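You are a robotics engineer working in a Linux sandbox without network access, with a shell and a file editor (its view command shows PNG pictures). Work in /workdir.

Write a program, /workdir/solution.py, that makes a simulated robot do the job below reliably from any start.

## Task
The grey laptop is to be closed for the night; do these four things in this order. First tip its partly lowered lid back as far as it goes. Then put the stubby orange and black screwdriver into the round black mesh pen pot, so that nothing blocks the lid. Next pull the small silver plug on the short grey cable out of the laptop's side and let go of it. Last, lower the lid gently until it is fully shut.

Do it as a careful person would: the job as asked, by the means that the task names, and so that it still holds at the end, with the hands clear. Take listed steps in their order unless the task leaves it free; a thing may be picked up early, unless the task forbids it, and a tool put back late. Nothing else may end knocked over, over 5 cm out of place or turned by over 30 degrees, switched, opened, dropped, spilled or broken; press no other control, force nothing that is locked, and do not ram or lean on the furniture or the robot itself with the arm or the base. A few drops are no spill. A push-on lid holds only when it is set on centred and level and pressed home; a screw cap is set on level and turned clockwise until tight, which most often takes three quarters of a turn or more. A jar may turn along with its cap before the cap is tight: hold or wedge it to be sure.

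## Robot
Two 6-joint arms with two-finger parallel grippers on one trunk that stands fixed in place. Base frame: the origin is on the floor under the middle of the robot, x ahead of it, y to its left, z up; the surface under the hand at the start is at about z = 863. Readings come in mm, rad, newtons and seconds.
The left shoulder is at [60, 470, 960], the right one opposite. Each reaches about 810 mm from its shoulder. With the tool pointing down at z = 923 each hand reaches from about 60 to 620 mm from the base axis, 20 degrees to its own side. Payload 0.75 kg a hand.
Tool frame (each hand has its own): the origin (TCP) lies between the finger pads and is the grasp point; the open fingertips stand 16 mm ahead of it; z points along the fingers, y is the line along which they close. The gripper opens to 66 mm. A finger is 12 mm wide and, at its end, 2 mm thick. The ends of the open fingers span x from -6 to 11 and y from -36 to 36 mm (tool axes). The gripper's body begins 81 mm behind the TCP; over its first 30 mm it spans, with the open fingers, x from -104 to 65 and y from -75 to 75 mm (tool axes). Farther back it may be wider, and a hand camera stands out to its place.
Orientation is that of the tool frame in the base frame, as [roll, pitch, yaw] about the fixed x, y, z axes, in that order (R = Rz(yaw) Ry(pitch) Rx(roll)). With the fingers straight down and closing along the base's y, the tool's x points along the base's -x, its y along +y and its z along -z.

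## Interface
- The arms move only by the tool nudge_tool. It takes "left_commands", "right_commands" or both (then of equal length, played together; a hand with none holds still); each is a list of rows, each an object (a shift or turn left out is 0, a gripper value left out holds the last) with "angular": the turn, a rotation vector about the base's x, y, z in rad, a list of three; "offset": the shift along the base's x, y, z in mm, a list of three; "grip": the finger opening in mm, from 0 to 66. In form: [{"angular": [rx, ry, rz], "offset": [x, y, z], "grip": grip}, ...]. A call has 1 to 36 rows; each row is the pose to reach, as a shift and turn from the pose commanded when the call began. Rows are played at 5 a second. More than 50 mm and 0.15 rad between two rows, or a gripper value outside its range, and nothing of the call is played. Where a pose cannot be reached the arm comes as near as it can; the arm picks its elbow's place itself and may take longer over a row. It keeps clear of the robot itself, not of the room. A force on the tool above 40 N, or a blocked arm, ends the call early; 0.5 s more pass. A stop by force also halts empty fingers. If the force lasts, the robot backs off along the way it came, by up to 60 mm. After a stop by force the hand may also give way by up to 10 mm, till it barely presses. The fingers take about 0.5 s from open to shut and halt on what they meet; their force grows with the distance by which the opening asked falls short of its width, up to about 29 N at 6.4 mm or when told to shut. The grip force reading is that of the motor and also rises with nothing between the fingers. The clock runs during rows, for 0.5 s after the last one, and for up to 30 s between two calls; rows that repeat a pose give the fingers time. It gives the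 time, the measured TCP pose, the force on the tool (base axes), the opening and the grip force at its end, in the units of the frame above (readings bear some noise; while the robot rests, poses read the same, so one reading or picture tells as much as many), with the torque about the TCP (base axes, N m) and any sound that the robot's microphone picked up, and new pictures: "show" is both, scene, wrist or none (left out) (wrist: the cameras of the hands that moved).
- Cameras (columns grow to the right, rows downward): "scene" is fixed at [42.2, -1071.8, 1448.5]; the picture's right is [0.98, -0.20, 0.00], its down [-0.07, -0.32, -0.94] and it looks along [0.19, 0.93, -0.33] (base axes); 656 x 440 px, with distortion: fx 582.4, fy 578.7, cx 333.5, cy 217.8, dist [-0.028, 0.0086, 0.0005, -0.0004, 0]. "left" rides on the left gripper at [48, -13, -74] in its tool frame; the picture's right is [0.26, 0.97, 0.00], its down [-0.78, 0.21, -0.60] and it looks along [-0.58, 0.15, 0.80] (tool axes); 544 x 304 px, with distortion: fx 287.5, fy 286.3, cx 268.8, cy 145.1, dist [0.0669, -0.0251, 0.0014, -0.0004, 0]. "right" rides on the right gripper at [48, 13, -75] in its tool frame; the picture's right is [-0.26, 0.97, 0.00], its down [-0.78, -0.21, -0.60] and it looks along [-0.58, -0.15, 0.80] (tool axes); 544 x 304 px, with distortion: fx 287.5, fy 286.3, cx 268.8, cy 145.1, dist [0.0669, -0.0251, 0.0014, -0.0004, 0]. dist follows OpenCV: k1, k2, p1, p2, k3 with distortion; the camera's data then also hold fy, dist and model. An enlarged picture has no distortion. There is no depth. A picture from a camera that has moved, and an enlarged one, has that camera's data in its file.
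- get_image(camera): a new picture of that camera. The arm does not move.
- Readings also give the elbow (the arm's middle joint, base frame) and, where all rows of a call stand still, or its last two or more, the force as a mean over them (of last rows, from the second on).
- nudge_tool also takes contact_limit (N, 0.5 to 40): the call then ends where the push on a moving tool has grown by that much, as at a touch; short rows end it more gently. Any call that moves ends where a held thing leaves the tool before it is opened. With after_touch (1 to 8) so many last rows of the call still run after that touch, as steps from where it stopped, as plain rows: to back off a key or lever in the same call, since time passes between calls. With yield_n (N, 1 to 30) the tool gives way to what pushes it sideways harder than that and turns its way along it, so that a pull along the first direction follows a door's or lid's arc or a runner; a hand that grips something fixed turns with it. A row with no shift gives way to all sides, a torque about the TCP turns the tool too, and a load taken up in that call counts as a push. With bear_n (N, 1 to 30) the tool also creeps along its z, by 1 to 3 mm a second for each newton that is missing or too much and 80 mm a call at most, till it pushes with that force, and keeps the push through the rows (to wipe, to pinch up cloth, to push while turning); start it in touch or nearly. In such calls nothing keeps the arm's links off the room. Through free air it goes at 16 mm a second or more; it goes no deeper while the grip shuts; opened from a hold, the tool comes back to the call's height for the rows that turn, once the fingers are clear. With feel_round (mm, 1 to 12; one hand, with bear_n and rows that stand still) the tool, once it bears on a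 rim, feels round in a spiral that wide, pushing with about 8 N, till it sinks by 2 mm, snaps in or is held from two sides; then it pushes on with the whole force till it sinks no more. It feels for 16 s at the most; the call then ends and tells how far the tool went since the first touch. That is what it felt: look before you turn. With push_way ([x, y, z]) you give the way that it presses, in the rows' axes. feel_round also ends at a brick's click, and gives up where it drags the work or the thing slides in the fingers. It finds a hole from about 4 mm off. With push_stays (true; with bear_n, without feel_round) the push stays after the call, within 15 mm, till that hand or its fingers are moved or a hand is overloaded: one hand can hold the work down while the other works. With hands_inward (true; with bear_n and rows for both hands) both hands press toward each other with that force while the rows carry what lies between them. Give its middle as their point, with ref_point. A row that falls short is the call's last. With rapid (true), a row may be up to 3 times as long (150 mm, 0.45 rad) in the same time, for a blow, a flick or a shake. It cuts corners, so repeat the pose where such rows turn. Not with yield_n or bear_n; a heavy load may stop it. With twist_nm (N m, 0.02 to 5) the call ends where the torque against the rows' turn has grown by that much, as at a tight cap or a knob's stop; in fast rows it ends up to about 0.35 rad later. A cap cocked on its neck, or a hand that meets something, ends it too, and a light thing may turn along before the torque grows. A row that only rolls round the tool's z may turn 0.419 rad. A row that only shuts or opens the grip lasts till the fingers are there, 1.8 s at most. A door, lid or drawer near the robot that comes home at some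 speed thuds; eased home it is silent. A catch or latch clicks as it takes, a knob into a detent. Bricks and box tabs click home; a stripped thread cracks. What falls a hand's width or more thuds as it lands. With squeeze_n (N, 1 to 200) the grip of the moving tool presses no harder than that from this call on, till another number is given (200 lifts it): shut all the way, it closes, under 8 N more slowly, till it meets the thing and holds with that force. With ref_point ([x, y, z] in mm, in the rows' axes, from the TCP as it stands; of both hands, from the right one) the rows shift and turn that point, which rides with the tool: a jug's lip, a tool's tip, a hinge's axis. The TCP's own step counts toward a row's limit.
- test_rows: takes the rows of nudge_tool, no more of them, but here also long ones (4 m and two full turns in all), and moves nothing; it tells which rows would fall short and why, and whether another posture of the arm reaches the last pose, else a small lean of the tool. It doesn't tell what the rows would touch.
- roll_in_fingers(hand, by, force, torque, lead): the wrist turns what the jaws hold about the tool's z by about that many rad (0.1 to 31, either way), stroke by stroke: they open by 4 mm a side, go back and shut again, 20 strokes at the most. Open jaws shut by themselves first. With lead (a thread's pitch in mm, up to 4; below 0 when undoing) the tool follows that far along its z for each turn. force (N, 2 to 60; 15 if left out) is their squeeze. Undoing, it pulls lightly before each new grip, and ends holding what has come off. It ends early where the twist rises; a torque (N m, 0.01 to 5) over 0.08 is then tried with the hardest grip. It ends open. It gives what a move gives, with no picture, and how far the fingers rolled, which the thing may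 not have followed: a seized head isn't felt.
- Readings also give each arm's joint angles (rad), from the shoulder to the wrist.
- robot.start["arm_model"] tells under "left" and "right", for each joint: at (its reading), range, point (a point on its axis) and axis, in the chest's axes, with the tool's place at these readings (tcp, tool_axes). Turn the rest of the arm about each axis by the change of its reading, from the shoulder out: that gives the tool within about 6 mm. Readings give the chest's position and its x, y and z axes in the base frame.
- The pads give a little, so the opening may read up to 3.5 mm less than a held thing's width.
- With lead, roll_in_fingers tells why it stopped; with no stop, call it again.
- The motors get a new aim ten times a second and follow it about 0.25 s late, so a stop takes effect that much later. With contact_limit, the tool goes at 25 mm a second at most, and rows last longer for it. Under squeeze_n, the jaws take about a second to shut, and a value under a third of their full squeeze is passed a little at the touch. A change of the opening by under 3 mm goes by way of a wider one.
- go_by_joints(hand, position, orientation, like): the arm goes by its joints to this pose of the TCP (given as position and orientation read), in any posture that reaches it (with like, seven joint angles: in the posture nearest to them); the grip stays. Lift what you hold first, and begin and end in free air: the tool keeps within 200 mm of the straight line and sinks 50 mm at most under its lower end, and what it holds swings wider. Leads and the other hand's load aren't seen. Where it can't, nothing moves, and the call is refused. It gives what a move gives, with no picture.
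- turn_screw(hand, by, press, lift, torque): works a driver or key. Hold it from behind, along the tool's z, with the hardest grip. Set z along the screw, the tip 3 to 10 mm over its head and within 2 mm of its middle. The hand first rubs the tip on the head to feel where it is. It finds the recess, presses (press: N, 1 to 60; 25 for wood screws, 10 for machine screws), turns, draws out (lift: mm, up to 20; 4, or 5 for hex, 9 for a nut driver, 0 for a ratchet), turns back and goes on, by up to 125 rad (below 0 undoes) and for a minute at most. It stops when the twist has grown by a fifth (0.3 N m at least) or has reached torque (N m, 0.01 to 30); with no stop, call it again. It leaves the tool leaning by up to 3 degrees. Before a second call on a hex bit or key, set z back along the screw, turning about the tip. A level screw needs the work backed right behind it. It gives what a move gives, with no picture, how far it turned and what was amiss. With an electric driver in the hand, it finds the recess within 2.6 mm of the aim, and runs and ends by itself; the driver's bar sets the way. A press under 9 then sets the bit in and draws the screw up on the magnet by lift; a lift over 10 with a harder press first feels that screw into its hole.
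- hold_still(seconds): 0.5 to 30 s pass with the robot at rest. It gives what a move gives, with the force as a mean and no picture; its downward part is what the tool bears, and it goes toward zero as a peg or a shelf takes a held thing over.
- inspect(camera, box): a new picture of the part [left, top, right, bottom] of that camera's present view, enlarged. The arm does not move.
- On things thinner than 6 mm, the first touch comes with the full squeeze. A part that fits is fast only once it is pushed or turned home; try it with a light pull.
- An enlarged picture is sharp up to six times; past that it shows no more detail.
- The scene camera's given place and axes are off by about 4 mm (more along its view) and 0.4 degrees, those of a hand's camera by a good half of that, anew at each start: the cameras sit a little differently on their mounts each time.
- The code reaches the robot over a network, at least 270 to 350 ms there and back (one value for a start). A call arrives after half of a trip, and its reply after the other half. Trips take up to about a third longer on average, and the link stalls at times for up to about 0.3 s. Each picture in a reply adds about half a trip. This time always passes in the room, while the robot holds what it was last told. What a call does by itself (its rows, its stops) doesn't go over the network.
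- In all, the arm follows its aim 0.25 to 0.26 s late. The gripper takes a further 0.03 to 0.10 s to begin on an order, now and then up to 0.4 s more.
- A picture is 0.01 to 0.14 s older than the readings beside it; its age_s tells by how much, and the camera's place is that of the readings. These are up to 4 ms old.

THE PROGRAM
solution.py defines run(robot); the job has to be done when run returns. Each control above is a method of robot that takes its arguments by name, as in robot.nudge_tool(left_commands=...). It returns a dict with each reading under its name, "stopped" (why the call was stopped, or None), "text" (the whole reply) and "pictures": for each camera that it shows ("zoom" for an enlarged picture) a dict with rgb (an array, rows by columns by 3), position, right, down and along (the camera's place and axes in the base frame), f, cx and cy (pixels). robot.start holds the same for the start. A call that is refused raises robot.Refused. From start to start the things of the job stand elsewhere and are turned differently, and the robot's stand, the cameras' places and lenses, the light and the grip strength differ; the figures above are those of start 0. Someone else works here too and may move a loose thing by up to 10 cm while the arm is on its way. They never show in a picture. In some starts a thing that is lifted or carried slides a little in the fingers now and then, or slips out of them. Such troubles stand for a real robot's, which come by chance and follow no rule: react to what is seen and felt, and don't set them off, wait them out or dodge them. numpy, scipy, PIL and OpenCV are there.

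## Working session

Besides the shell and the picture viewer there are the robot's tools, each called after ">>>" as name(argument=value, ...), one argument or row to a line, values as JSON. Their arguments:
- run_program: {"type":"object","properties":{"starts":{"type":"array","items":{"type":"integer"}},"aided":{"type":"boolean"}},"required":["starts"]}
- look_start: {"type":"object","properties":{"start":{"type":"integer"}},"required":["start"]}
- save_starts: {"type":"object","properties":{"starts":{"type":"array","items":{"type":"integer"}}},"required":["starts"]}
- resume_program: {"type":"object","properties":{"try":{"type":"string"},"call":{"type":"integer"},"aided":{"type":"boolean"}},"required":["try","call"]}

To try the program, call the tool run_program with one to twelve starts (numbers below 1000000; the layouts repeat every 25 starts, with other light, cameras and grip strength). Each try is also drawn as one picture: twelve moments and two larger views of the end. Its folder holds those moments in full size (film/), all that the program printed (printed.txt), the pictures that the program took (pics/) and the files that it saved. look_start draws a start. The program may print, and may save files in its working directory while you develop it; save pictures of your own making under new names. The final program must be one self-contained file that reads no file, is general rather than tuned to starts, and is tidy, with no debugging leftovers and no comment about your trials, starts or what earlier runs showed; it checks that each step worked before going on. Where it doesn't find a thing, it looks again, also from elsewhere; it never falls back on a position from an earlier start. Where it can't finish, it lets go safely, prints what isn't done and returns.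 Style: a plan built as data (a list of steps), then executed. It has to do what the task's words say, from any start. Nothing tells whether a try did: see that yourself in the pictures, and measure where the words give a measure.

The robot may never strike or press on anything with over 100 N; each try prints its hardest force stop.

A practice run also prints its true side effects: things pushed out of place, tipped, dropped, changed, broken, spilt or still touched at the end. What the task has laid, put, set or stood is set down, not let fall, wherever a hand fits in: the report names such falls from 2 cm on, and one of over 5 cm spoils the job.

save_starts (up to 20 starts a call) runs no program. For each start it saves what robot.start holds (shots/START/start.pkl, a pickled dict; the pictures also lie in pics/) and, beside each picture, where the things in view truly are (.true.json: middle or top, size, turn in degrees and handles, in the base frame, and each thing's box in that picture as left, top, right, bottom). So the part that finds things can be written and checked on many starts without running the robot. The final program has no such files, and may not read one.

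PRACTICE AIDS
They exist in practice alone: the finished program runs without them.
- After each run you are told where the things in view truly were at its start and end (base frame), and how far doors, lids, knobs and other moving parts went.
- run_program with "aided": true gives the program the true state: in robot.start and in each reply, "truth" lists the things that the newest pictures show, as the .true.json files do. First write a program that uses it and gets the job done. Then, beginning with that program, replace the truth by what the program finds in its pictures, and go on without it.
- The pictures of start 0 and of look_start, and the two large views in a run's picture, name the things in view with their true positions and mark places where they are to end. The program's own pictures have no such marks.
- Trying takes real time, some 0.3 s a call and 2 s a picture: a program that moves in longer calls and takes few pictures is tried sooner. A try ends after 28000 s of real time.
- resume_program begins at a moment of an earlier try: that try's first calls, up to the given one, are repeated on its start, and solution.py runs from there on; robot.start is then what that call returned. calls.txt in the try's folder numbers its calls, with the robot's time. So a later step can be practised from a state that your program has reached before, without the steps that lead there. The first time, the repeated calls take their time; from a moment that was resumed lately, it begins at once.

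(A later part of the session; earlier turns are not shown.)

```bash
cd /workdir && cat build.sh && wc -l src/*.py && cat src/a_geom.py src/b_vision.py
```

```text
#!/bin/bash
cd /workdir
if [ "$1" = final ]; then cat src/[a-y]_*.py | grep -v '#DEV' > solution.py; else cat src/*.py > solution.py; [ "$1" = quiet ] && sed -i 's/^SHOTS = True/SHOTS = False/' solution.py; fi
python3 -m py_compile solution.py
  151 src/a_geom.py
  171 src/b_vision.py
  129 src/c_things.py
  171 src/d_arm.py
  453 src/e_job.py
   46 src/z_dev.py
 1121 total
"""Close the laptop for the night: lid back, screwdriver into the pot, plug out, lid shut.

The laptop is found by its lit screen. All places are then kept in the laptop's frame (mm):
the origin lies on the bench under the middle of the hinge, x points to the laptop's back,
y to its left and z up. The arms' readings are off by degrees, so each wrist picture that
shows the keyboard is used to work out where that hand truly is.
"""
import itertools
from collections import namedtuple

import cv2
import numpy as np
from scipy.ndimage import map_coordinates
from scipy.optimize import least_squares
from scipy.spatial import cKDTree
from scipy.spatial.transform import Rotation

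X, Y, Z = np.eye(3)
DEG = np.pi / 180
BENCH_Z = 863.0

# The laptop. Places on the lid are given by their distance from the hinge.
HALF_WIDTH, DEPTH, DECK_Z, KEY_Z, HINGE_Z = 150.0, 213.0, 12.0, 13.5, 14.0
LID_LENGTH, LID_THICKNESS, LID_STOP = 210.0, 4.5, 130 * DEG
PAGE_HALF_WIDTH, PAGE_FROM, PAGE_TO = 145.5, 29.5, 195.0
KEY_WIDTHS = [[1, 1, 1, 1.15, 5.2, 1.15, 1, 1, 1, 1], [2.25] + [1] * 10 + [2.25],
              [1.75] + [1] * 11 + [1.75], [1.5] + [1] * 13, [1] * 13 + [1.5], [1.5] + [1] * 13]
KEYS = np.array([[-113.6 + 17.55 * i, 137.75 - 19 * (sum(row[:j]) + width / 2), KEY_Z]
                 for i, row in enumerate(KEY_WIDTHS) for j, width in enumerate(row) if width < 3])
KEY_TREE = cKDTree(KEYS)
SOCKET = np.array([-43.0, -HALF_WIDTH, 7.0])
PLUG_WIDTH, PLUG_LENGTH, PLUG_TONGUE = 11.0, 19.0, 7.0

# The screwdriver: its handle's radius by the distance from the butt, and where it is held.
HANDLE = np.array([[0, 0], [1, 7], [3, 12], [5.5, 15.5], [8.5, 17.3], [16, 17.3], [25, 16.5],
                   [33, 15], [41, 13], [45, 13.2], [49, 13.5], [52.5, 11.5], [53.5, 3]])
BLACK_FROM, BLACK_TO, HOLD_AT, HOLD_RADIUS, HOLD_TO_TIP = 8.5, 41.0, 16.0, 17.3, 78.0
RESTING_DIP = 6 * DEG

# The pen pot.
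POT_RADIUS, POT_HEIGHT, POT_FLOOR = 40.0, 98.0, 4.0

# The arm and its hand (tool frame).
UPPER_ARM, FOREARM, HAND_LENGTH, ELBOW_CRANK = 305.9, 300.0, 199.7, 0.196
JOINT_LOW = np.array([-0.6, -1.2, 0.55, -2.9, 0.3, -2.9])
JOINT_HIGH = np.array([1.9, 1.17, 2.7, 2.9, 2.13, 2.9])
JOINT_PLAY = np.array([0.003, 0.016, 0.008, 0.002, 0.005, 0.003])
PARKED = np.array([0.3, -0.4, 1.6, 0.0, 1.9, 0.3])
OPEN = 66.0
FINGERTIP = np.array([2.0, 0.0, 16.0])
PAD = np.array([1.5, 0.0, 7.0])

Pose = namedtuple("Pose", "p R")
Screwdriver = namedtuple("Screwdriver", "hold azimuth")


class Trouble(Exception):
    """A step cannot be finished."""


# ---------------------------------------------------------------- geometry

def unit(v):
    v = np.asarray(v, float)
    return v / np.linalg.norm(v, axis=-1, keepdims=True)


def about_z(angle):
    c, s = np.cos(angle), np.sin(angle)
    return np.array([[c, -s, 0], [s, c, 0], [0, 0, 1]])


def about_y(angle):
    c, s = np.cos(angle), np.sin(angle)
    return np.array([[c, 0, s], [0, 1, 0], [-s, 0, c]])


def turn_between(start, end):
    return Rotation.from_matrix(end @ start.T).as_rotvec()


def level(azimuth):
    return np.stack([np.cos(azimuth), np.sin(azimuth), np.zeros_like(azimuth)], -1)


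def tilted(azimuth, tilt):
    """Tool axes with the fingers tilted from straight down toward an azimuth, closing level."""
    return about_z(azimuth) @ about_y(np.pi - tilt)


def placing(tool_point, place, R):
    """The pose with the axes R that has a point of the tool at a place."""
    return Pose(np.asarray(place, float) - R @ tool_point, R)


def shifted(pose, offset):
    return Pose(pose.p + offset, pose.R)


def on_lid(angle, radius, y):
    return np.array([-radius * np.cos(angle), y, HINGE_Z + radius * np.sin(angle)])


def grid(*axes):
    return np.stack(np.meshgrid(*axes, indexing="ij"), -1).reshape(-1, len(axes)).astype(float)


def climb(score, start, steps, rounds=5):
    """Maximise a score that takes many parameter rows at once, on ever finer grids."""
    best = np.asarray(start, float)
    moves = grid(*[(0, -step, step) for step in steps])
    for _ in range(rounds):
        for _ in range(8):
            pick = np.argmax(score(best + moves))
            if pick == 0:
                break
            best = best + moves[pick]
        moves = moves / 2
    return best, float(score(best[None])[0])


def forward(sign, q):
    """The tool's pose from the shoulder; sign is 1 for the right arm and -1 for the left."""
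    waist = about_z(sign * q[0])
    forearm = waist @ about_y(q[1] + q[2])
    R = forearm @ about_z(sign * q[3]) @ about_y(q[4]) @ about_z(sign * q[5])
    upper = waist @ about_y(q[1] + ELBOW_CRANK)
    return Pose(UPPER_ARM * upper[:, 2] + FOREARM * forearm[:, 2] + HAND_LENGTH * R[:, 2], R)


def inverse(sign, pose):
    """The elbow-up joint angles for a pose from the shoulder; out of reach, a straight arm."""
    wrist = pose.p - HAND_LENGTH * pose.R[:, 2]
    span = min(np.linalg.norm(wrist), UPPER_ARM + FOREARM - 0.01)
    waist = np.arctan2(wrist[1], wrist[0])
    rise = np.arccos((UPPER_ARM ** 2 + span ** 2 - FOREARM ** 2) / (2 * UPPER_ARM * span))
    bend = np.arccos((span ** 2 - UPPER_ARM ** 2 - FOREARM ** 2) / (2 * UPPER_ARM * FOREARM))
    shoulder = np.arctan2(np.hypot(*wrist[:2]), wrist[2]) - rise - ELBOW_CRANK
    elbow = bend + ELBOW_CRANK
    M = (about_z(waist) @ about_y(shoulder + elbow)).T @ pose.R
    return np.array([sign * waist, shoulder, elbow, sign * np.arctan2(M[1, 2], M[0, 2]),
                     np.arccos(np.clip(M[2, 2], -1, 1)), sign * np.arctan2(M[2, 1], -M[2, 0])])


def finger_outline(side, opening, length):
    """Corners of the last part of a finger, as its own camera sees them against the room."""
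    return np.array([[6.9 + 0.23 * length, 1.8 + 0.36 * length, 16 - length], [6.9, 1.8, 16],
                     [6.9, 0.3, 16], [-3.0, 0.3, 16],
                     [-3.0 - 0.34 * length, 0.3 + 0.09 * length, 16 - length]]
                    ) * [1, side, 1] + side * opening / 2 * Y


# ---------------------------------------------------------------- pictures

def camera_pose(picture):
    axes = np.column_stack([picture["right"], picture["down"], picture["along"]])
    return Pose(np.array(picture["position"], float), Rotation.from_matrix(axes).as_matrix())


class View:
    """A picture with the pose of its camera; free marks the pixels that no finger covers."""

    def __init__(self, picture, pose, free=None):
        self.picture, self.pose = picture, pose
        self.rgb = np.ascontiguousarray(picture["rgb"], np.uint8)
        self.focal = np.array([picture["f"], picture.get("fy", picture["f"])], float)
        self.centre = np.array([picture["cx"], picture["cy"]], float)
        self.dist = np.array(picture.get("dist", np.zeros(5)), float)
        self.free = np.ones(self.rgb.shape[:2], np.float32) if free is None else free

    def project(self, points):
        local = (np.asarray(points, float) - self.pose.p) @ self.pose.R
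        depth = np.maximum(local[..., 2], 1e-3)
        x, y = local[..., 0] / depth, local[..., 1] / depth
        k1, k2, p1, p2, k3 = self.dist
        rr = np.minimum(x * x + y * y, 1.5)
        gain = 1 + rr * (k1 + rr * (k2 + rr * k3)) + np.clip(2 * (p1 * y + p2 * x), -0.1, 0.1)
        return np.stack([x * gain + p2 * rr, y * gain + p1 * rr], -1) * self.focal + self.centre

    def rays(self, pixels):
        ideal = (np.asarray(pixels, float).reshape(-1, 1, 2) - self.centre) / self.focal
        ideal = cv2.undistortPoints(ideal, np.eye(3), self.dist).reshape(-1, 2)
        return unit(np.c_[ideal, np.ones(len(ideal))]) @ self.pose.R.T

    def sample(self, image, points):
        pixels = self.project(points)
        return map_coordinates(image, [pixels[..., 1], pixels[..., 0]], np.float32, order=1)

    def from_above(self, image, xs, ys, z):
        """An image laid on a level plane: its values, where they are seen, and their places."""
        places = grid(xs, ys, [z]).reshape(len(xs), len(ys), 3)
        return self.sample(image, places), self.sample(self.free, places) > 0.99, places


def meet_level(origin, rays, z):
    return origin + rays * ((z - origin[2]) / np.minimum(rays[:, 2:], -1e-3))


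def page_outline(view):
    """Rays to the outline of the light blue page that fills the screen, or None."""
    rgb = cv2.GaussianBlur(view.rgb, (0, 0), 0.7).astype(np.float32)
    red, green, blue = rgb.transpose(2, 0, 1)
    bluish = (blue > 1.12 * red) & (blue > 1.08 * green) & (blue < 2.2 * red) & (green > 70)
    core = cv2.erode(bluish.astype(np.uint8), np.ones((9, 9))) > 0
    if core.sum() < 150:
        return None
    page = (bluish & (green > 0.78 * np.percentile(green[core], 70))).astype(np.uint8)
    page = cv2.morphologyEx(page, cv2.MORPH_OPEN, np.ones((5, 5)))
    contours = cv2.findContours(page, cv2.RETR_EXTERNAL, cv2.CHAIN_APPROX_NONE)[0]
    if not contours:
        return None
    largest = max(map(cv2.contourArea, contours))
    pixels = np.vstack([c[:, 0] for c in contours if cv2.contourArea(c) >= 0.25 * largest])
    inside = cv2.erode(view.free, np.ones((5, 5)), borderValue=0)[pixels[:, 1], pixels[:, 0]] > 0
    return view.rays(pixels[inside][::3]) if inside.sum() > 90 else None


def beyond_page(eye, rays, angle):
    """The angle by which each ray passes outside each of the page's four edges."""
    corners = np.array([on_lid(angle, radius, side * PAGE_HALF_WIDTH) for radius, side in
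                        ((PAGE_FROM, 1), (PAGE_FROM, -1), (PAGE_TO, -1), (PAGE_TO, 1))]) - eye
    return rays @ unit(np.cross(corners, np.roll(corners, -1, 0))).T


def find_laptop(view, slack):
    """The laptop's frame and lid angle from a view whose place is known to within slack."""
    rays = page_outline(view)
    if rays is None:
        return None

    def beyond(v):
        R = about_z(v[2])
        eye = (view.pose.p + v[4] * Z - [v[0], v[1], BENCH_Z]) @ R
        return beyond_page(eye, rays @ R, v[3]) * view.focal[0] + 0.5

    def misfit(v):
        return np.r_[beyond(v).max(1), v[4] / slack]

    middle = meet_level(view.pose.p, rays.mean(0, keepdims=True), BENCH_Z + 115)[0]
    fits = []
    for yaw, angle in itertools.product(np.arange(-60, 61, 30) * DEG, (65 * DEG, 115 * DEG)):
        hinge = middle - about_z(yaw) @ on_lid(angle, 112, 0)
        v = [hinge[0], hinge[1], yaw, angle, 0]
        for tolerance in (8, 1.5):
            fit = least_squares(misfit, v, x_scale=[10, 10, 0.05, 0.05, 10], loss="cauchy",
                                f_scale=tolerance, max_nfev=40)
            v = fit.x
        if abs(v[4]) < 4 * slack and 20 * DEG < v[3] < LID_STOP + 10 * DEG:
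            fits.append(fit)
    fit = min(fits, key=lambda f: f.cost, default=None)
    if fit is None or np.mean(abs(fit.fun) < 2.5) < 0.55 or np.mean(fit.fun > 8) > 0.15:
        return None
    if (abs(beyond(fit.x)) < 2.5).mean(0).min() < 0.03:
        return None
    return Pose(np.array([fit.x[0], fit.x[1], BENCH_Z]), about_z(fit.x[2])), fit.x[3]


def lid_angle(view):
    """How far the lid is open, or None where the screen does not show."""
    rays = page_outline(view)
    if rays is None:
        return None
    angles = np.arange(10, 145, 0.25) * DEG
    misfit = np.array([beyond_page(view.pose.p, rays, angle).max(1) for angle in angles])
    fits = np.exp(-(misfit * view.focal[0] + 0.5) ** 2 / 8).mean(1)
    return angles[fits.argmax()] if fits.max() > 0.35 else None


def key_legends(view, margin):
    """Places on the plane of the keys where a small light mark shows."""
    pitch = 2 / 3
    low, high = KEYS.min(0) - 10 - margin, KEYS.max(0) + 10 + margin
    grey, seen, places = view.from_above(view.rgb[..., 1], np.arange(low[0], high[0], pitch),
                                         np.arange(low[1], high[1], pitch), KEY_Z)
    ground = np.log(cv2.medianBlur(grey.astype(np.uint8), 21).astype(np.float32) + 12)
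    ink = np.clip(cv2.GaussianBlur(np.log(grey + 12), (0, 0), 0.8) - ground - 0.12, 0, 0.35)
    ink = cv2.GaussianBlur(ink, (0, 0), 3.2 / pitch, sigmaY=2.4 / pitch)
    peaks = (ink == cv2.dilate(ink, np.ones((17, 17)))) & (ink > 0.02)
    return places[peaks & (cv2.erode(seen.astype(np.uint8), np.ones((11, 11)), borderValue=0) > 0)]


def keyboard_matches(marks, margin):
    """The few turns, scalings and shifts of the marks that lay most of them on keys."""
    spots = np.ones((1000, 1000), np.uint8)
    spots[tuple(np.round(KEYS[:, :2] + 500).astype(int).T)] = 0
    nearness = np.exp(-cv2.distanceTransform(spots, cv2.DIST_L2, 5) ** 2 / 18)
    shifts = grid(*[np.arange(-margin, margin + 1, 2.5)] * 2, [0])
    middle, matches = marks.mean(0), []
    for turn, scale in itertools.product(np.arange(-8, 9, 2) * DEG, np.arange(0.88, 1.13, 0.04)):
        moved = (marks - middle) @ about_z(turn).T * scale + middle
        cells = np.clip(moved[:, :2] + shifts[:, None, :2] + 500.5, 0, 999).astype(int)
        votes = nearness[cells[..., 0], cells[..., 1]].sum(1)
        matches.append((votes.max(), moved + shifts[votes.argmax()]))
    return [moved for _, moved in sorted(matches, key=lambda match: -match[0])[:5]]


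def fit_mount(pictures, mount):
    """The camera's place on the hand, from the outline of the open fingers in its pictures."""
    view = View(pictures[0], mount)
    greys = [cv2.GaussianBlur(np.asarray(p["rgb"]).max(2).astype(np.float32), (0, 0), 0.8)
             for p in pictures]
    light = np.max(greys, 0)
    points, normals = [], []
    for side in (1, -1):
        corners = finger_outline(side, OPEN, 22)
        inside = view.project(corners).mean(0)
        for k, count in ((0, 14), (2, 10), (3, 14)):
            start, end = view.project(corners[k:k + 2])
            normal = unit([end[1] - start[1], start[0] - end[0]])
            points += list(np.linspace(corners[k], corners[k + 1], count + 2)[1:-1])
            normals += [normal * np.sign(normal @ (start - inside))] * count

    def contrast(shifts, width):
        pixels = view.project(np.array(points) - shifts[:, None])
        outer, inner = (map_coordinates(light, (pixels + w * np.array(normals)).T[::-1], order=1)
                        for w in (width, -width))
        return ((outer - inner) / (outer + 30)).mean(0) - 1e-4 * (shifts ** 2).sum(1)

    shifts = grid(*[np.arange(-7, 7.1, 1.0)] * 3)
    shift, score = climb(lambda s: contrast(s, 1.0), shifts[contrast(shifts, 2.5).argmax()], [0.5] * 3)
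    return shifted(mount, shift) if score > 0.12 else mount
```

```bash
cd /workdir && cat src/c_things.py src/d_arm.py
```

```text
def orange(view):
    """The broad orange patches of a picture; thin wires are left out."""
    red, green, blue = cv2.GaussianBlur(view.rgb, (0, 0), 0.7).astype(np.float32).transpose(2, 0, 1)
    mask = (red > 75) & (red > 1.42 * green) & (red < 3.2 * green) & (green - blue > 0.16 * (red - blue)) & (red > 2.1 * blue)
    return cv2.morphologyEx(mask.astype(np.uint8), cv2.MORPH_OPEN, np.ones((3, 3))) * view.free


def support_height(places):
    on_deck = (abs(places[..., 0] + DEPTH / 2) < DEPTH / 2) & (abs(places[..., 1]) < HALF_WIDTH)
    on_keys = (abs(places[..., 0] + 70) < 53) & (abs(places[..., 1]) < 138)
    return np.where(on_keys, KEY_Z, np.where(on_deck, DECK_Z, 0.0))


def handle_cover(view, mask, holds, axes):
    """For each pose of the handle: the pixels that should be orange, and how well they are."""
    middle, change = (HANDLE[1:] + HANDLE[:-1]) / 2, np.diff(HANDLE, axis=0)
    spokes = np.arange(20) * np.pi / 10
    across = unit(np.cross(axes, Z + 0.01 * X))
    outward = (np.cos(spokes)[:, None] * across[:, None] + np.sin(spokes)[:, None] * np.cross(axes, across)[:, None])[:, None]
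    holds, axes = holds[:, None, None], axes[:, None, None]
    (along, radius), (d_along, d_radius) = middle.T[..., None, None], change.T[..., None, None]
    points = holds + (along - HOLD_AT) * axes + radius * outward
    sight = unit(view.pose.p - points)
    depth = np.maximum((points - view.pose.p) @ view.pose.R[:, 2], 10)
    facing = (sight * (d_along * outward - d_radius * axes) * radius).sum(-1) * np.pi / 10
    area = np.maximum(facing, 0) * (view.focal[0] / depth) ** 2 / np.maximum(-sight @ view.pose.R[:, 2], 0.3)
    area *= view.sample(view.free, points)
    behind = (np.linalg.norm(np.cross(holds - points, sight), axis=-1) < HOLD_RADIUS) & ((sight * axes).sum(-1) < 0)
    area[behind & (middle[:, :1] > BLACK_TO)] = 0
    black = (BLACK_FROM < middle[:, 0]) & (middle[:, 0] < BLACK_TO)
    hits = (area * view.sample(mask, points)).sum(2)
    return area[:, ~black].sum((1, 2)), hits[:, ~black].sum(1) - 0.5 * hits[:, black].sum(1)


def find_screwdriver(views):
    """The screwdriver where it lies on the laptop or the bench, or None."""
    masks = [orange(view) for view in views]
    seeds = []
    for view, mask in zip(views, masks):
        _, _, stats, centres = cv2.connectedComponentsWithStats(mask.astype(np.uint8))
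        for area, centre in zip(stats[1:, cv2.CC_STAT_AREA], centres[1:]):
            place = meet_level(view.pose.p, view.rays(centre), DECK_Z + HOLD_RADIUS)[0]
            size = area * ((place - view.pose.p) @ view.pose.R[:, 2] / view.focal[0]) ** 2
            if 70 < size < 2500 and np.linalg.norm(place[:2] + [DEPTH / 2, 0]) < 350:
                seeds.append((size, place))

    def lying(rows):
        holds = np.c_[rows[:, :2], support_height(rows) + HOLD_RADIUS]
        return holds, level(rows[:, 2]) * np.cos(RESTING_DIP) - Z * np.sin(RESTING_DIP)

    def overlap(rows, masks, seen):
        due, hits = np.sum([handle_cover(view, mask, *lying(rows)) for view, mask in zip(views, masks)], 0)
        return 2 * hits / (due + seen + 40)

    best, best_score, tried = None, 0.5, []
    for _, seed in sorted(seeds, key=lambda s: -s[0]):
        if len(tried) == 6 or any(np.linalg.norm(seed - other) < 25 for other in tried):
            continue
        tried.append(seed)
        seen = 0
        for view, mask in zip(views, masks):
            if mask.any():
                places = meet_level(view.pose.p, view.rays(np.argwhere(mask)[:, ::-1]), seed[2])
                seen += (np.linalg.norm(places - seed, axis=1) < 75).sum()
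        soft, sharp = ([cv2.GaussianBlur(mask, (0, 0), width) for mask in masks] for width in (3, 0.8))
        rows = np.array([[*(seed - back * level(azimuth))[:2], azimuth]
                         for azimuth in np.arange(0, 360, 15) * DEG for back in (-12, 10, 31)])
        for row in rows[np.argsort(-overlap(rows, soft, seen))[:5]]:
            row, _ = climb(lambda r: overlap(r, soft, seen), row, (4, 4, 0.2), 2)
            row, score = climb(lambda r: overlap(r, sharp, seen), row, (1, 1, 0.05), 2)
            if score > best_score:
                best, best_score = Screwdriver(lying(row[None])[0][0], row[2]), score
    NOTE("screwdriver", best, best_score)  #DEV
    return best


def orange_in_pot(view, pot):
    """The area of orange, in square mm, that shows through the pot's mouth."""
    span = np.arange(-POT_RADIUS, POT_RADIUS)
    mask, _, places = view.from_above(orange(view), pot[0] + span, pot[1] + span, POT_HEIGHT)
    mask = cv2.morphologyEx(mask, cv2.MORPH_OPEN, np.ones((5, 5)))
    return mask[np.linalg.norm((places - pot)[..., :2], axis=-1) < POT_RADIUS - 4].sum()


def find_pot(views, around, reach):
    """The middle of the pot's foot, where edges ring both its mouth and its floor, or None."""
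    span = np.arange(-reach - 45, reach + 46)
    dx, dy = np.mgrid[-44:45, -44:45]
    rings = []
    for height, radius in ((POT_HEIGHT - 2, POT_RADIUS - 2), (POT_FLOOR + 1, POT_RADIUS - 3)):
        ring = np.exp(-((np.hypot(dx, dy) - radius) / 2.8) ** 4)
        ring, twice = ring / ring.sum(), 2 * np.arctan2(dy, dx)
        votes, shown = 0, 0.25
        for view in views:
            grey = np.log(view.rgb.mean(2, dtype=np.float32) + 10)
            grey, seen, places = view.from_above(grey, around[0] + span, around[1] + span, height)
            seen = cv2.erode(seen.astype(np.float32), np.ones((5, 5)))
            gx, gy = np.gradient(cv2.GaussianBlur(grey, (0, 0), 0.9))
            strength = seen / (gx ** 2 + gy ** 2 + 0.02 ** 2)
            votes += (cv2.filter2D((gx ** 2 - gy ** 2) * strength, -1, ring * np.cos(twice))
                      + cv2.filter2D(2 * gx * gy * strength, -1, ring * np.sin(twice)))
            shown += cv2.filter2D(seen, -1, ring)
        rings.append(votes / shown)
    score = (0.6 * rings[0] + 0.4 * rings[1])[45:-45, 45:-45]
    best = np.unravel_index(score.argmax(), score.shape)
    NOTE("pot", places[45:-45, 45:-45][best], score.max(), [r[45:-45, 45:-45][best] for r in rings], score[np.linalg.norm(places[45:-45, 45:-45] - places[45:-45, 45:-45][best], axis=-1) > 20].max())  #DEV
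    return places[45:-45, 45:-45][best] * [1, 1, 0] if score[best] > 0.25 else None


def find_plug(view):
    """The middle of the plug's silver body near the socket and its turn from straight, or None."""
    xs, ys = SOCKET[0] + np.arange(-55, 55, 0.5), SOCKET[1] + np.arange(-80, 12, 0.5)
    grey, seen, places = view.from_above(np.log(view.rgb.mean(2, dtype=np.float32) + 10), xs, ys, SOCKET[2] + 1.5)
    grey = np.where(seen, grey, np.median(grey[seen]) if seen.any() else 0)
    grey = cv2.morphologyEx(grey.astype(np.float32), cv2.MORPH_OPEN, np.ones((5, 5)))
    dx, dy = np.mgrid[-16:16.1:0.5, -16:16.1:0.5]
    best, best_score = None, 0.35
    for turn in np.arange(-60, 61, 5) * DEG:
        side, along = abs(dx * np.cos(turn) + dy * np.sin(turn)), abs(dy * np.cos(turn) - dx * np.sin(turn))
        outside = np.maximum(side - PLUG_WIDTH / 2, along - PLUG_LENGTH / 2)
        body, border = outside < 0, (0 < outside) & (outside < 3)
        score = cv2.filter2D(grey, -1, body / body.sum() - border / border.sum()) * seen * (ys < SOCKET[1] - 5)
        if score.max() > best_score:
            place = places[np.unravel_index(score.argmax(), score.shape)]
            best, best_score = (np.r_[place[:2], SOCKET[2]], turn), score.max()
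    NOTE("plug", best, best_score)  #DEV
    return best


# ---------------------------------------------------------------- the arms

class Arm:
    """One arm, moved by true poses in the laptop's frame.

    error holds what is added to the six joint readings to give the true angles, then the
    shoulder's place; spread is its covariance. slack is how far each joint's command runs
    ahead of the joint within its friction.
    """

    FIRST_DOUBT = np.r_[np.array([1.5, 1.5, 2, 4, 3, 3]) * DEG, 8, 8, 5]
    DRIFT = np.r_[np.array([0.15, 0.15, 0.25, 0.5, 0.5, 0.5]) * DEG, 1, 1, 1]

    def __init__(self, robot, side):
        self.robot, self.side, self.reply = robot, side, robot.start
        self.sign = 1 if side == "right" else -1
        self.shoulder = np.add(robot.start["chest position"], robot.start["arm_model"][side]["point"][1])
        tool = Rotation.from_euler("xyz", self.read("orientation")).as_matrix()
        camera = camera_pose(robot.start["pictures"][side])
        self.mount = Pose((camera.p - self.read("position")) @ tool, tool.T @ camera.R)
        self.slack = np.zeros(6)
        self.refer_to(Pose(BENCH_Z * Z, np.eye(3)))

    def refer_to(self, frame):
        """Forget what was learnt, and work in this frame from now on."""
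        yaw = np.arctan2(frame.R[1, 0], frame.R[0, 0])
        self.error = np.r_[-self.sign * yaw, np.zeros(5), (self.shoulder - frame.p) @ frame.R]
        self.spread = np.diag(self.FIRST_DOUBT ** 2)
        self.fixed_at = self.joints

    def read(self, name):
        return np.array(self.reply[f"{self.side}_{name}"], float)

    @property
    def joints(self):
        return np.delete(self.read("joint angles"), 2)

    @property
    def opening(self):
        return float(self.read("grip_width"))

    @property
    def pose(self):
        return self.pose_at(self.joints)

    def pose_at(self, joints, error=None):
        error = self.error if error is None else error
        return shifted(forward(self.sign, joints + error[:6]), error[6:])

    def joints_for(self, pose):
        return inverse(self.sign, shifted(pose, -self.error[6:])) - self.error[:6]

    def reaches(self, pose):
        joints = self.joints_for(pose)
        return bool(np.all((JOINT_LOW < joints) & (joints < JOINT_HIGH)))

    def bearing(self, place):
        """The azimuth in which a place lies from the shoulder."""
        return np.arctan2(place[1] - self.error[7], place[0] - self.error[6])

    # Moving

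    def send(self, rows, **options):
        self.reply = self.robot.nudge_tool(**{f"{self.side}_commands": rows}, **options)
        return self.reply["stopped"] is None

    def play(self, path, **options):
        """Go through joint angles, one set a row, leading each joint by its friction."""
        here = self.joints
        aims = [forward(self.sign, here + self.slack)]
        for joints in path:
            step = joints - here
            self.slack = self.slack + np.minimum(abs(step) / 0.002, 1) * (np.sign(step) * JOINT_PLAY - self.slack)
            aims += self.between(aims[-1], forward(self.sign, joints + self.slack), 48, 0.145)
            here = joints
        for first in range(0, len(aims) - 1, 35):
            start = aims[first]
            rows = [{"offset": (aim.p - start.p).tolist(), "angular": turn_between(start.R, aim.R).tolist()}
                    for aim in aims[first + 1:first + 36]]
            if not self.send(rows + rows[-1:], **options):
                self.slack = np.zeros(6)
                return False
        return True

    @staticmethod
    def between(start, end, stride, twist):
        turn = turn_between(start.R, end.R)
        count = int(max(np.linalg.norm(end.p - start.p) / stride, np.linalg.norm(turn) / twist)) + 1
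        return [Pose(start.p + (end.p - start.p) * share, Rotation.from_rotvec(turn * share).as_matrix() @ start.R)
                for share in np.arange(1, count + 1) / count]

    def move(self, *poses, speed=100, **options):
        """Go straight from pose to pose at a speed in mm/s; False if something stops the arm."""
        way = [self.pose]
        for pose in poses:
            way += self.between(way[-1], pose, speed / 5, 0.1)
        return self.play([self.joints_for(pose) for pose in way[1:]], **options)

    def settle(self, pose, within, speed=60):
        """Move to a pose and correct until the tool rests within some mm of it."""
        for _ in range(4):
            if not self.move(pose, speed=speed):
                return False
            if np.linalg.norm(self.pose.p - pose.p) < within:
                break
        return True

    def grip(self, opening, **options):
        self.send([{"grip": float(opening)}] * 3, **options)
        return self.opening

    # Seeing

    def camera_at(self, pose):
        return Pose(pose.p + pose.R @ self.mount.p, pose.R @ self.mount.R)

    def snapshot(self):
        self.send([{"offset": [0, 0, 0]}], show="wrist")
        return self.reply["pictures"][self.side], self.joints, self.opening

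    def view_of(self, picture, joints, opening):
        on_hand = View(picture, self.mount)
        for side in (1, -1):
            finger = finger_outline(side, opening, 62)
            finger = np.vstack([finger, finger[0] - 45 * X + side * 25 * Y])[:, None] + grid(*[(-0.7, 0.7)] * 3)
            hull = cv2.convexHull(np.clip(on_hand.project(finger.reshape(-1, 3)), -3e4, 3e4).astype(np.int32))
            cv2.fillConvexPoly(on_hand.free, hull, 0)
        return View(picture, self.camera_at(self.pose_at(joints)), on_hand.free)

    def take_fix(self, picture, joints, opening):
        """Correct the arm's error by the keyboard in a picture; False if it does not show."""
        moved = min(1.0, 0.05 + np.linalg.norm(joints - self.fixed_at))
        weight = np.linalg.cholesky(np.linalg.inv(self.spread + moved * np.diag(self.DRIFT ** 2))).T
        margin = 55 if self.spread[3, 3] > (2 * DEG) ** 2 else 20
        view = self.view_of(picture, joints, opening)
        marks = key_legends(view, margin)
        if len(marks) < 12:
            return False
        rays = (marks - view.pose.p) @ view.pose.R
        blur = np.hypot(0.8, 0.4 * (rays ** 2).sum(1) / view.focal[0] / (view.pose.p[2] - KEY_Z))

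        def landing(error):
            camera = self.camera_at(self.pose_at(joints, error))
            return meet_level(camera.p, rays @ camera.R.T, KEY_Z)

        def misfit(error, near, keys):
            off = ((landing(error) - keys)[:, :2] / blur[:, None])[near].ravel()
            return np.r_[off / (1 + off ** 2) ** 0.25, weight @ (error - self.error)]

        best, best_score = None, max(10, 0.3 * (KEY_TREE.query(marks)[0] < 13).sum())
        for places in keyboard_matches(marks, margin):
            error = self.error
            for gate in (6, 4, 2.5, 2):
                gaps, nearest = KEY_TREE.query(places)
                fit = least_squares(misfit, error, x_scale=self.DRIFT, args=(gaps < gate * blur, KEYS[nearest]),
                                    max_nfev=8)
                error, places = fit.x, landing(fit.x)
            score = np.exp(-(KEY_TREE.query(places)[0] / blur) ** 2 / 3).sum()
            score -= 0.1 * ((weight @ (error - self.error)) ** 2).sum()
            if score > best_score:
                best, best_score = fit, score
        if best is not None:
            self.error, self.spread, self.fixed_at = best.x, np.linalg.inv(best.jac.T @ best.jac), joints
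        return best is not None

    def look(self):
        shot = self.snapshot()
        self.take_fix(*shot)
        return self.view_of(*shot)
```

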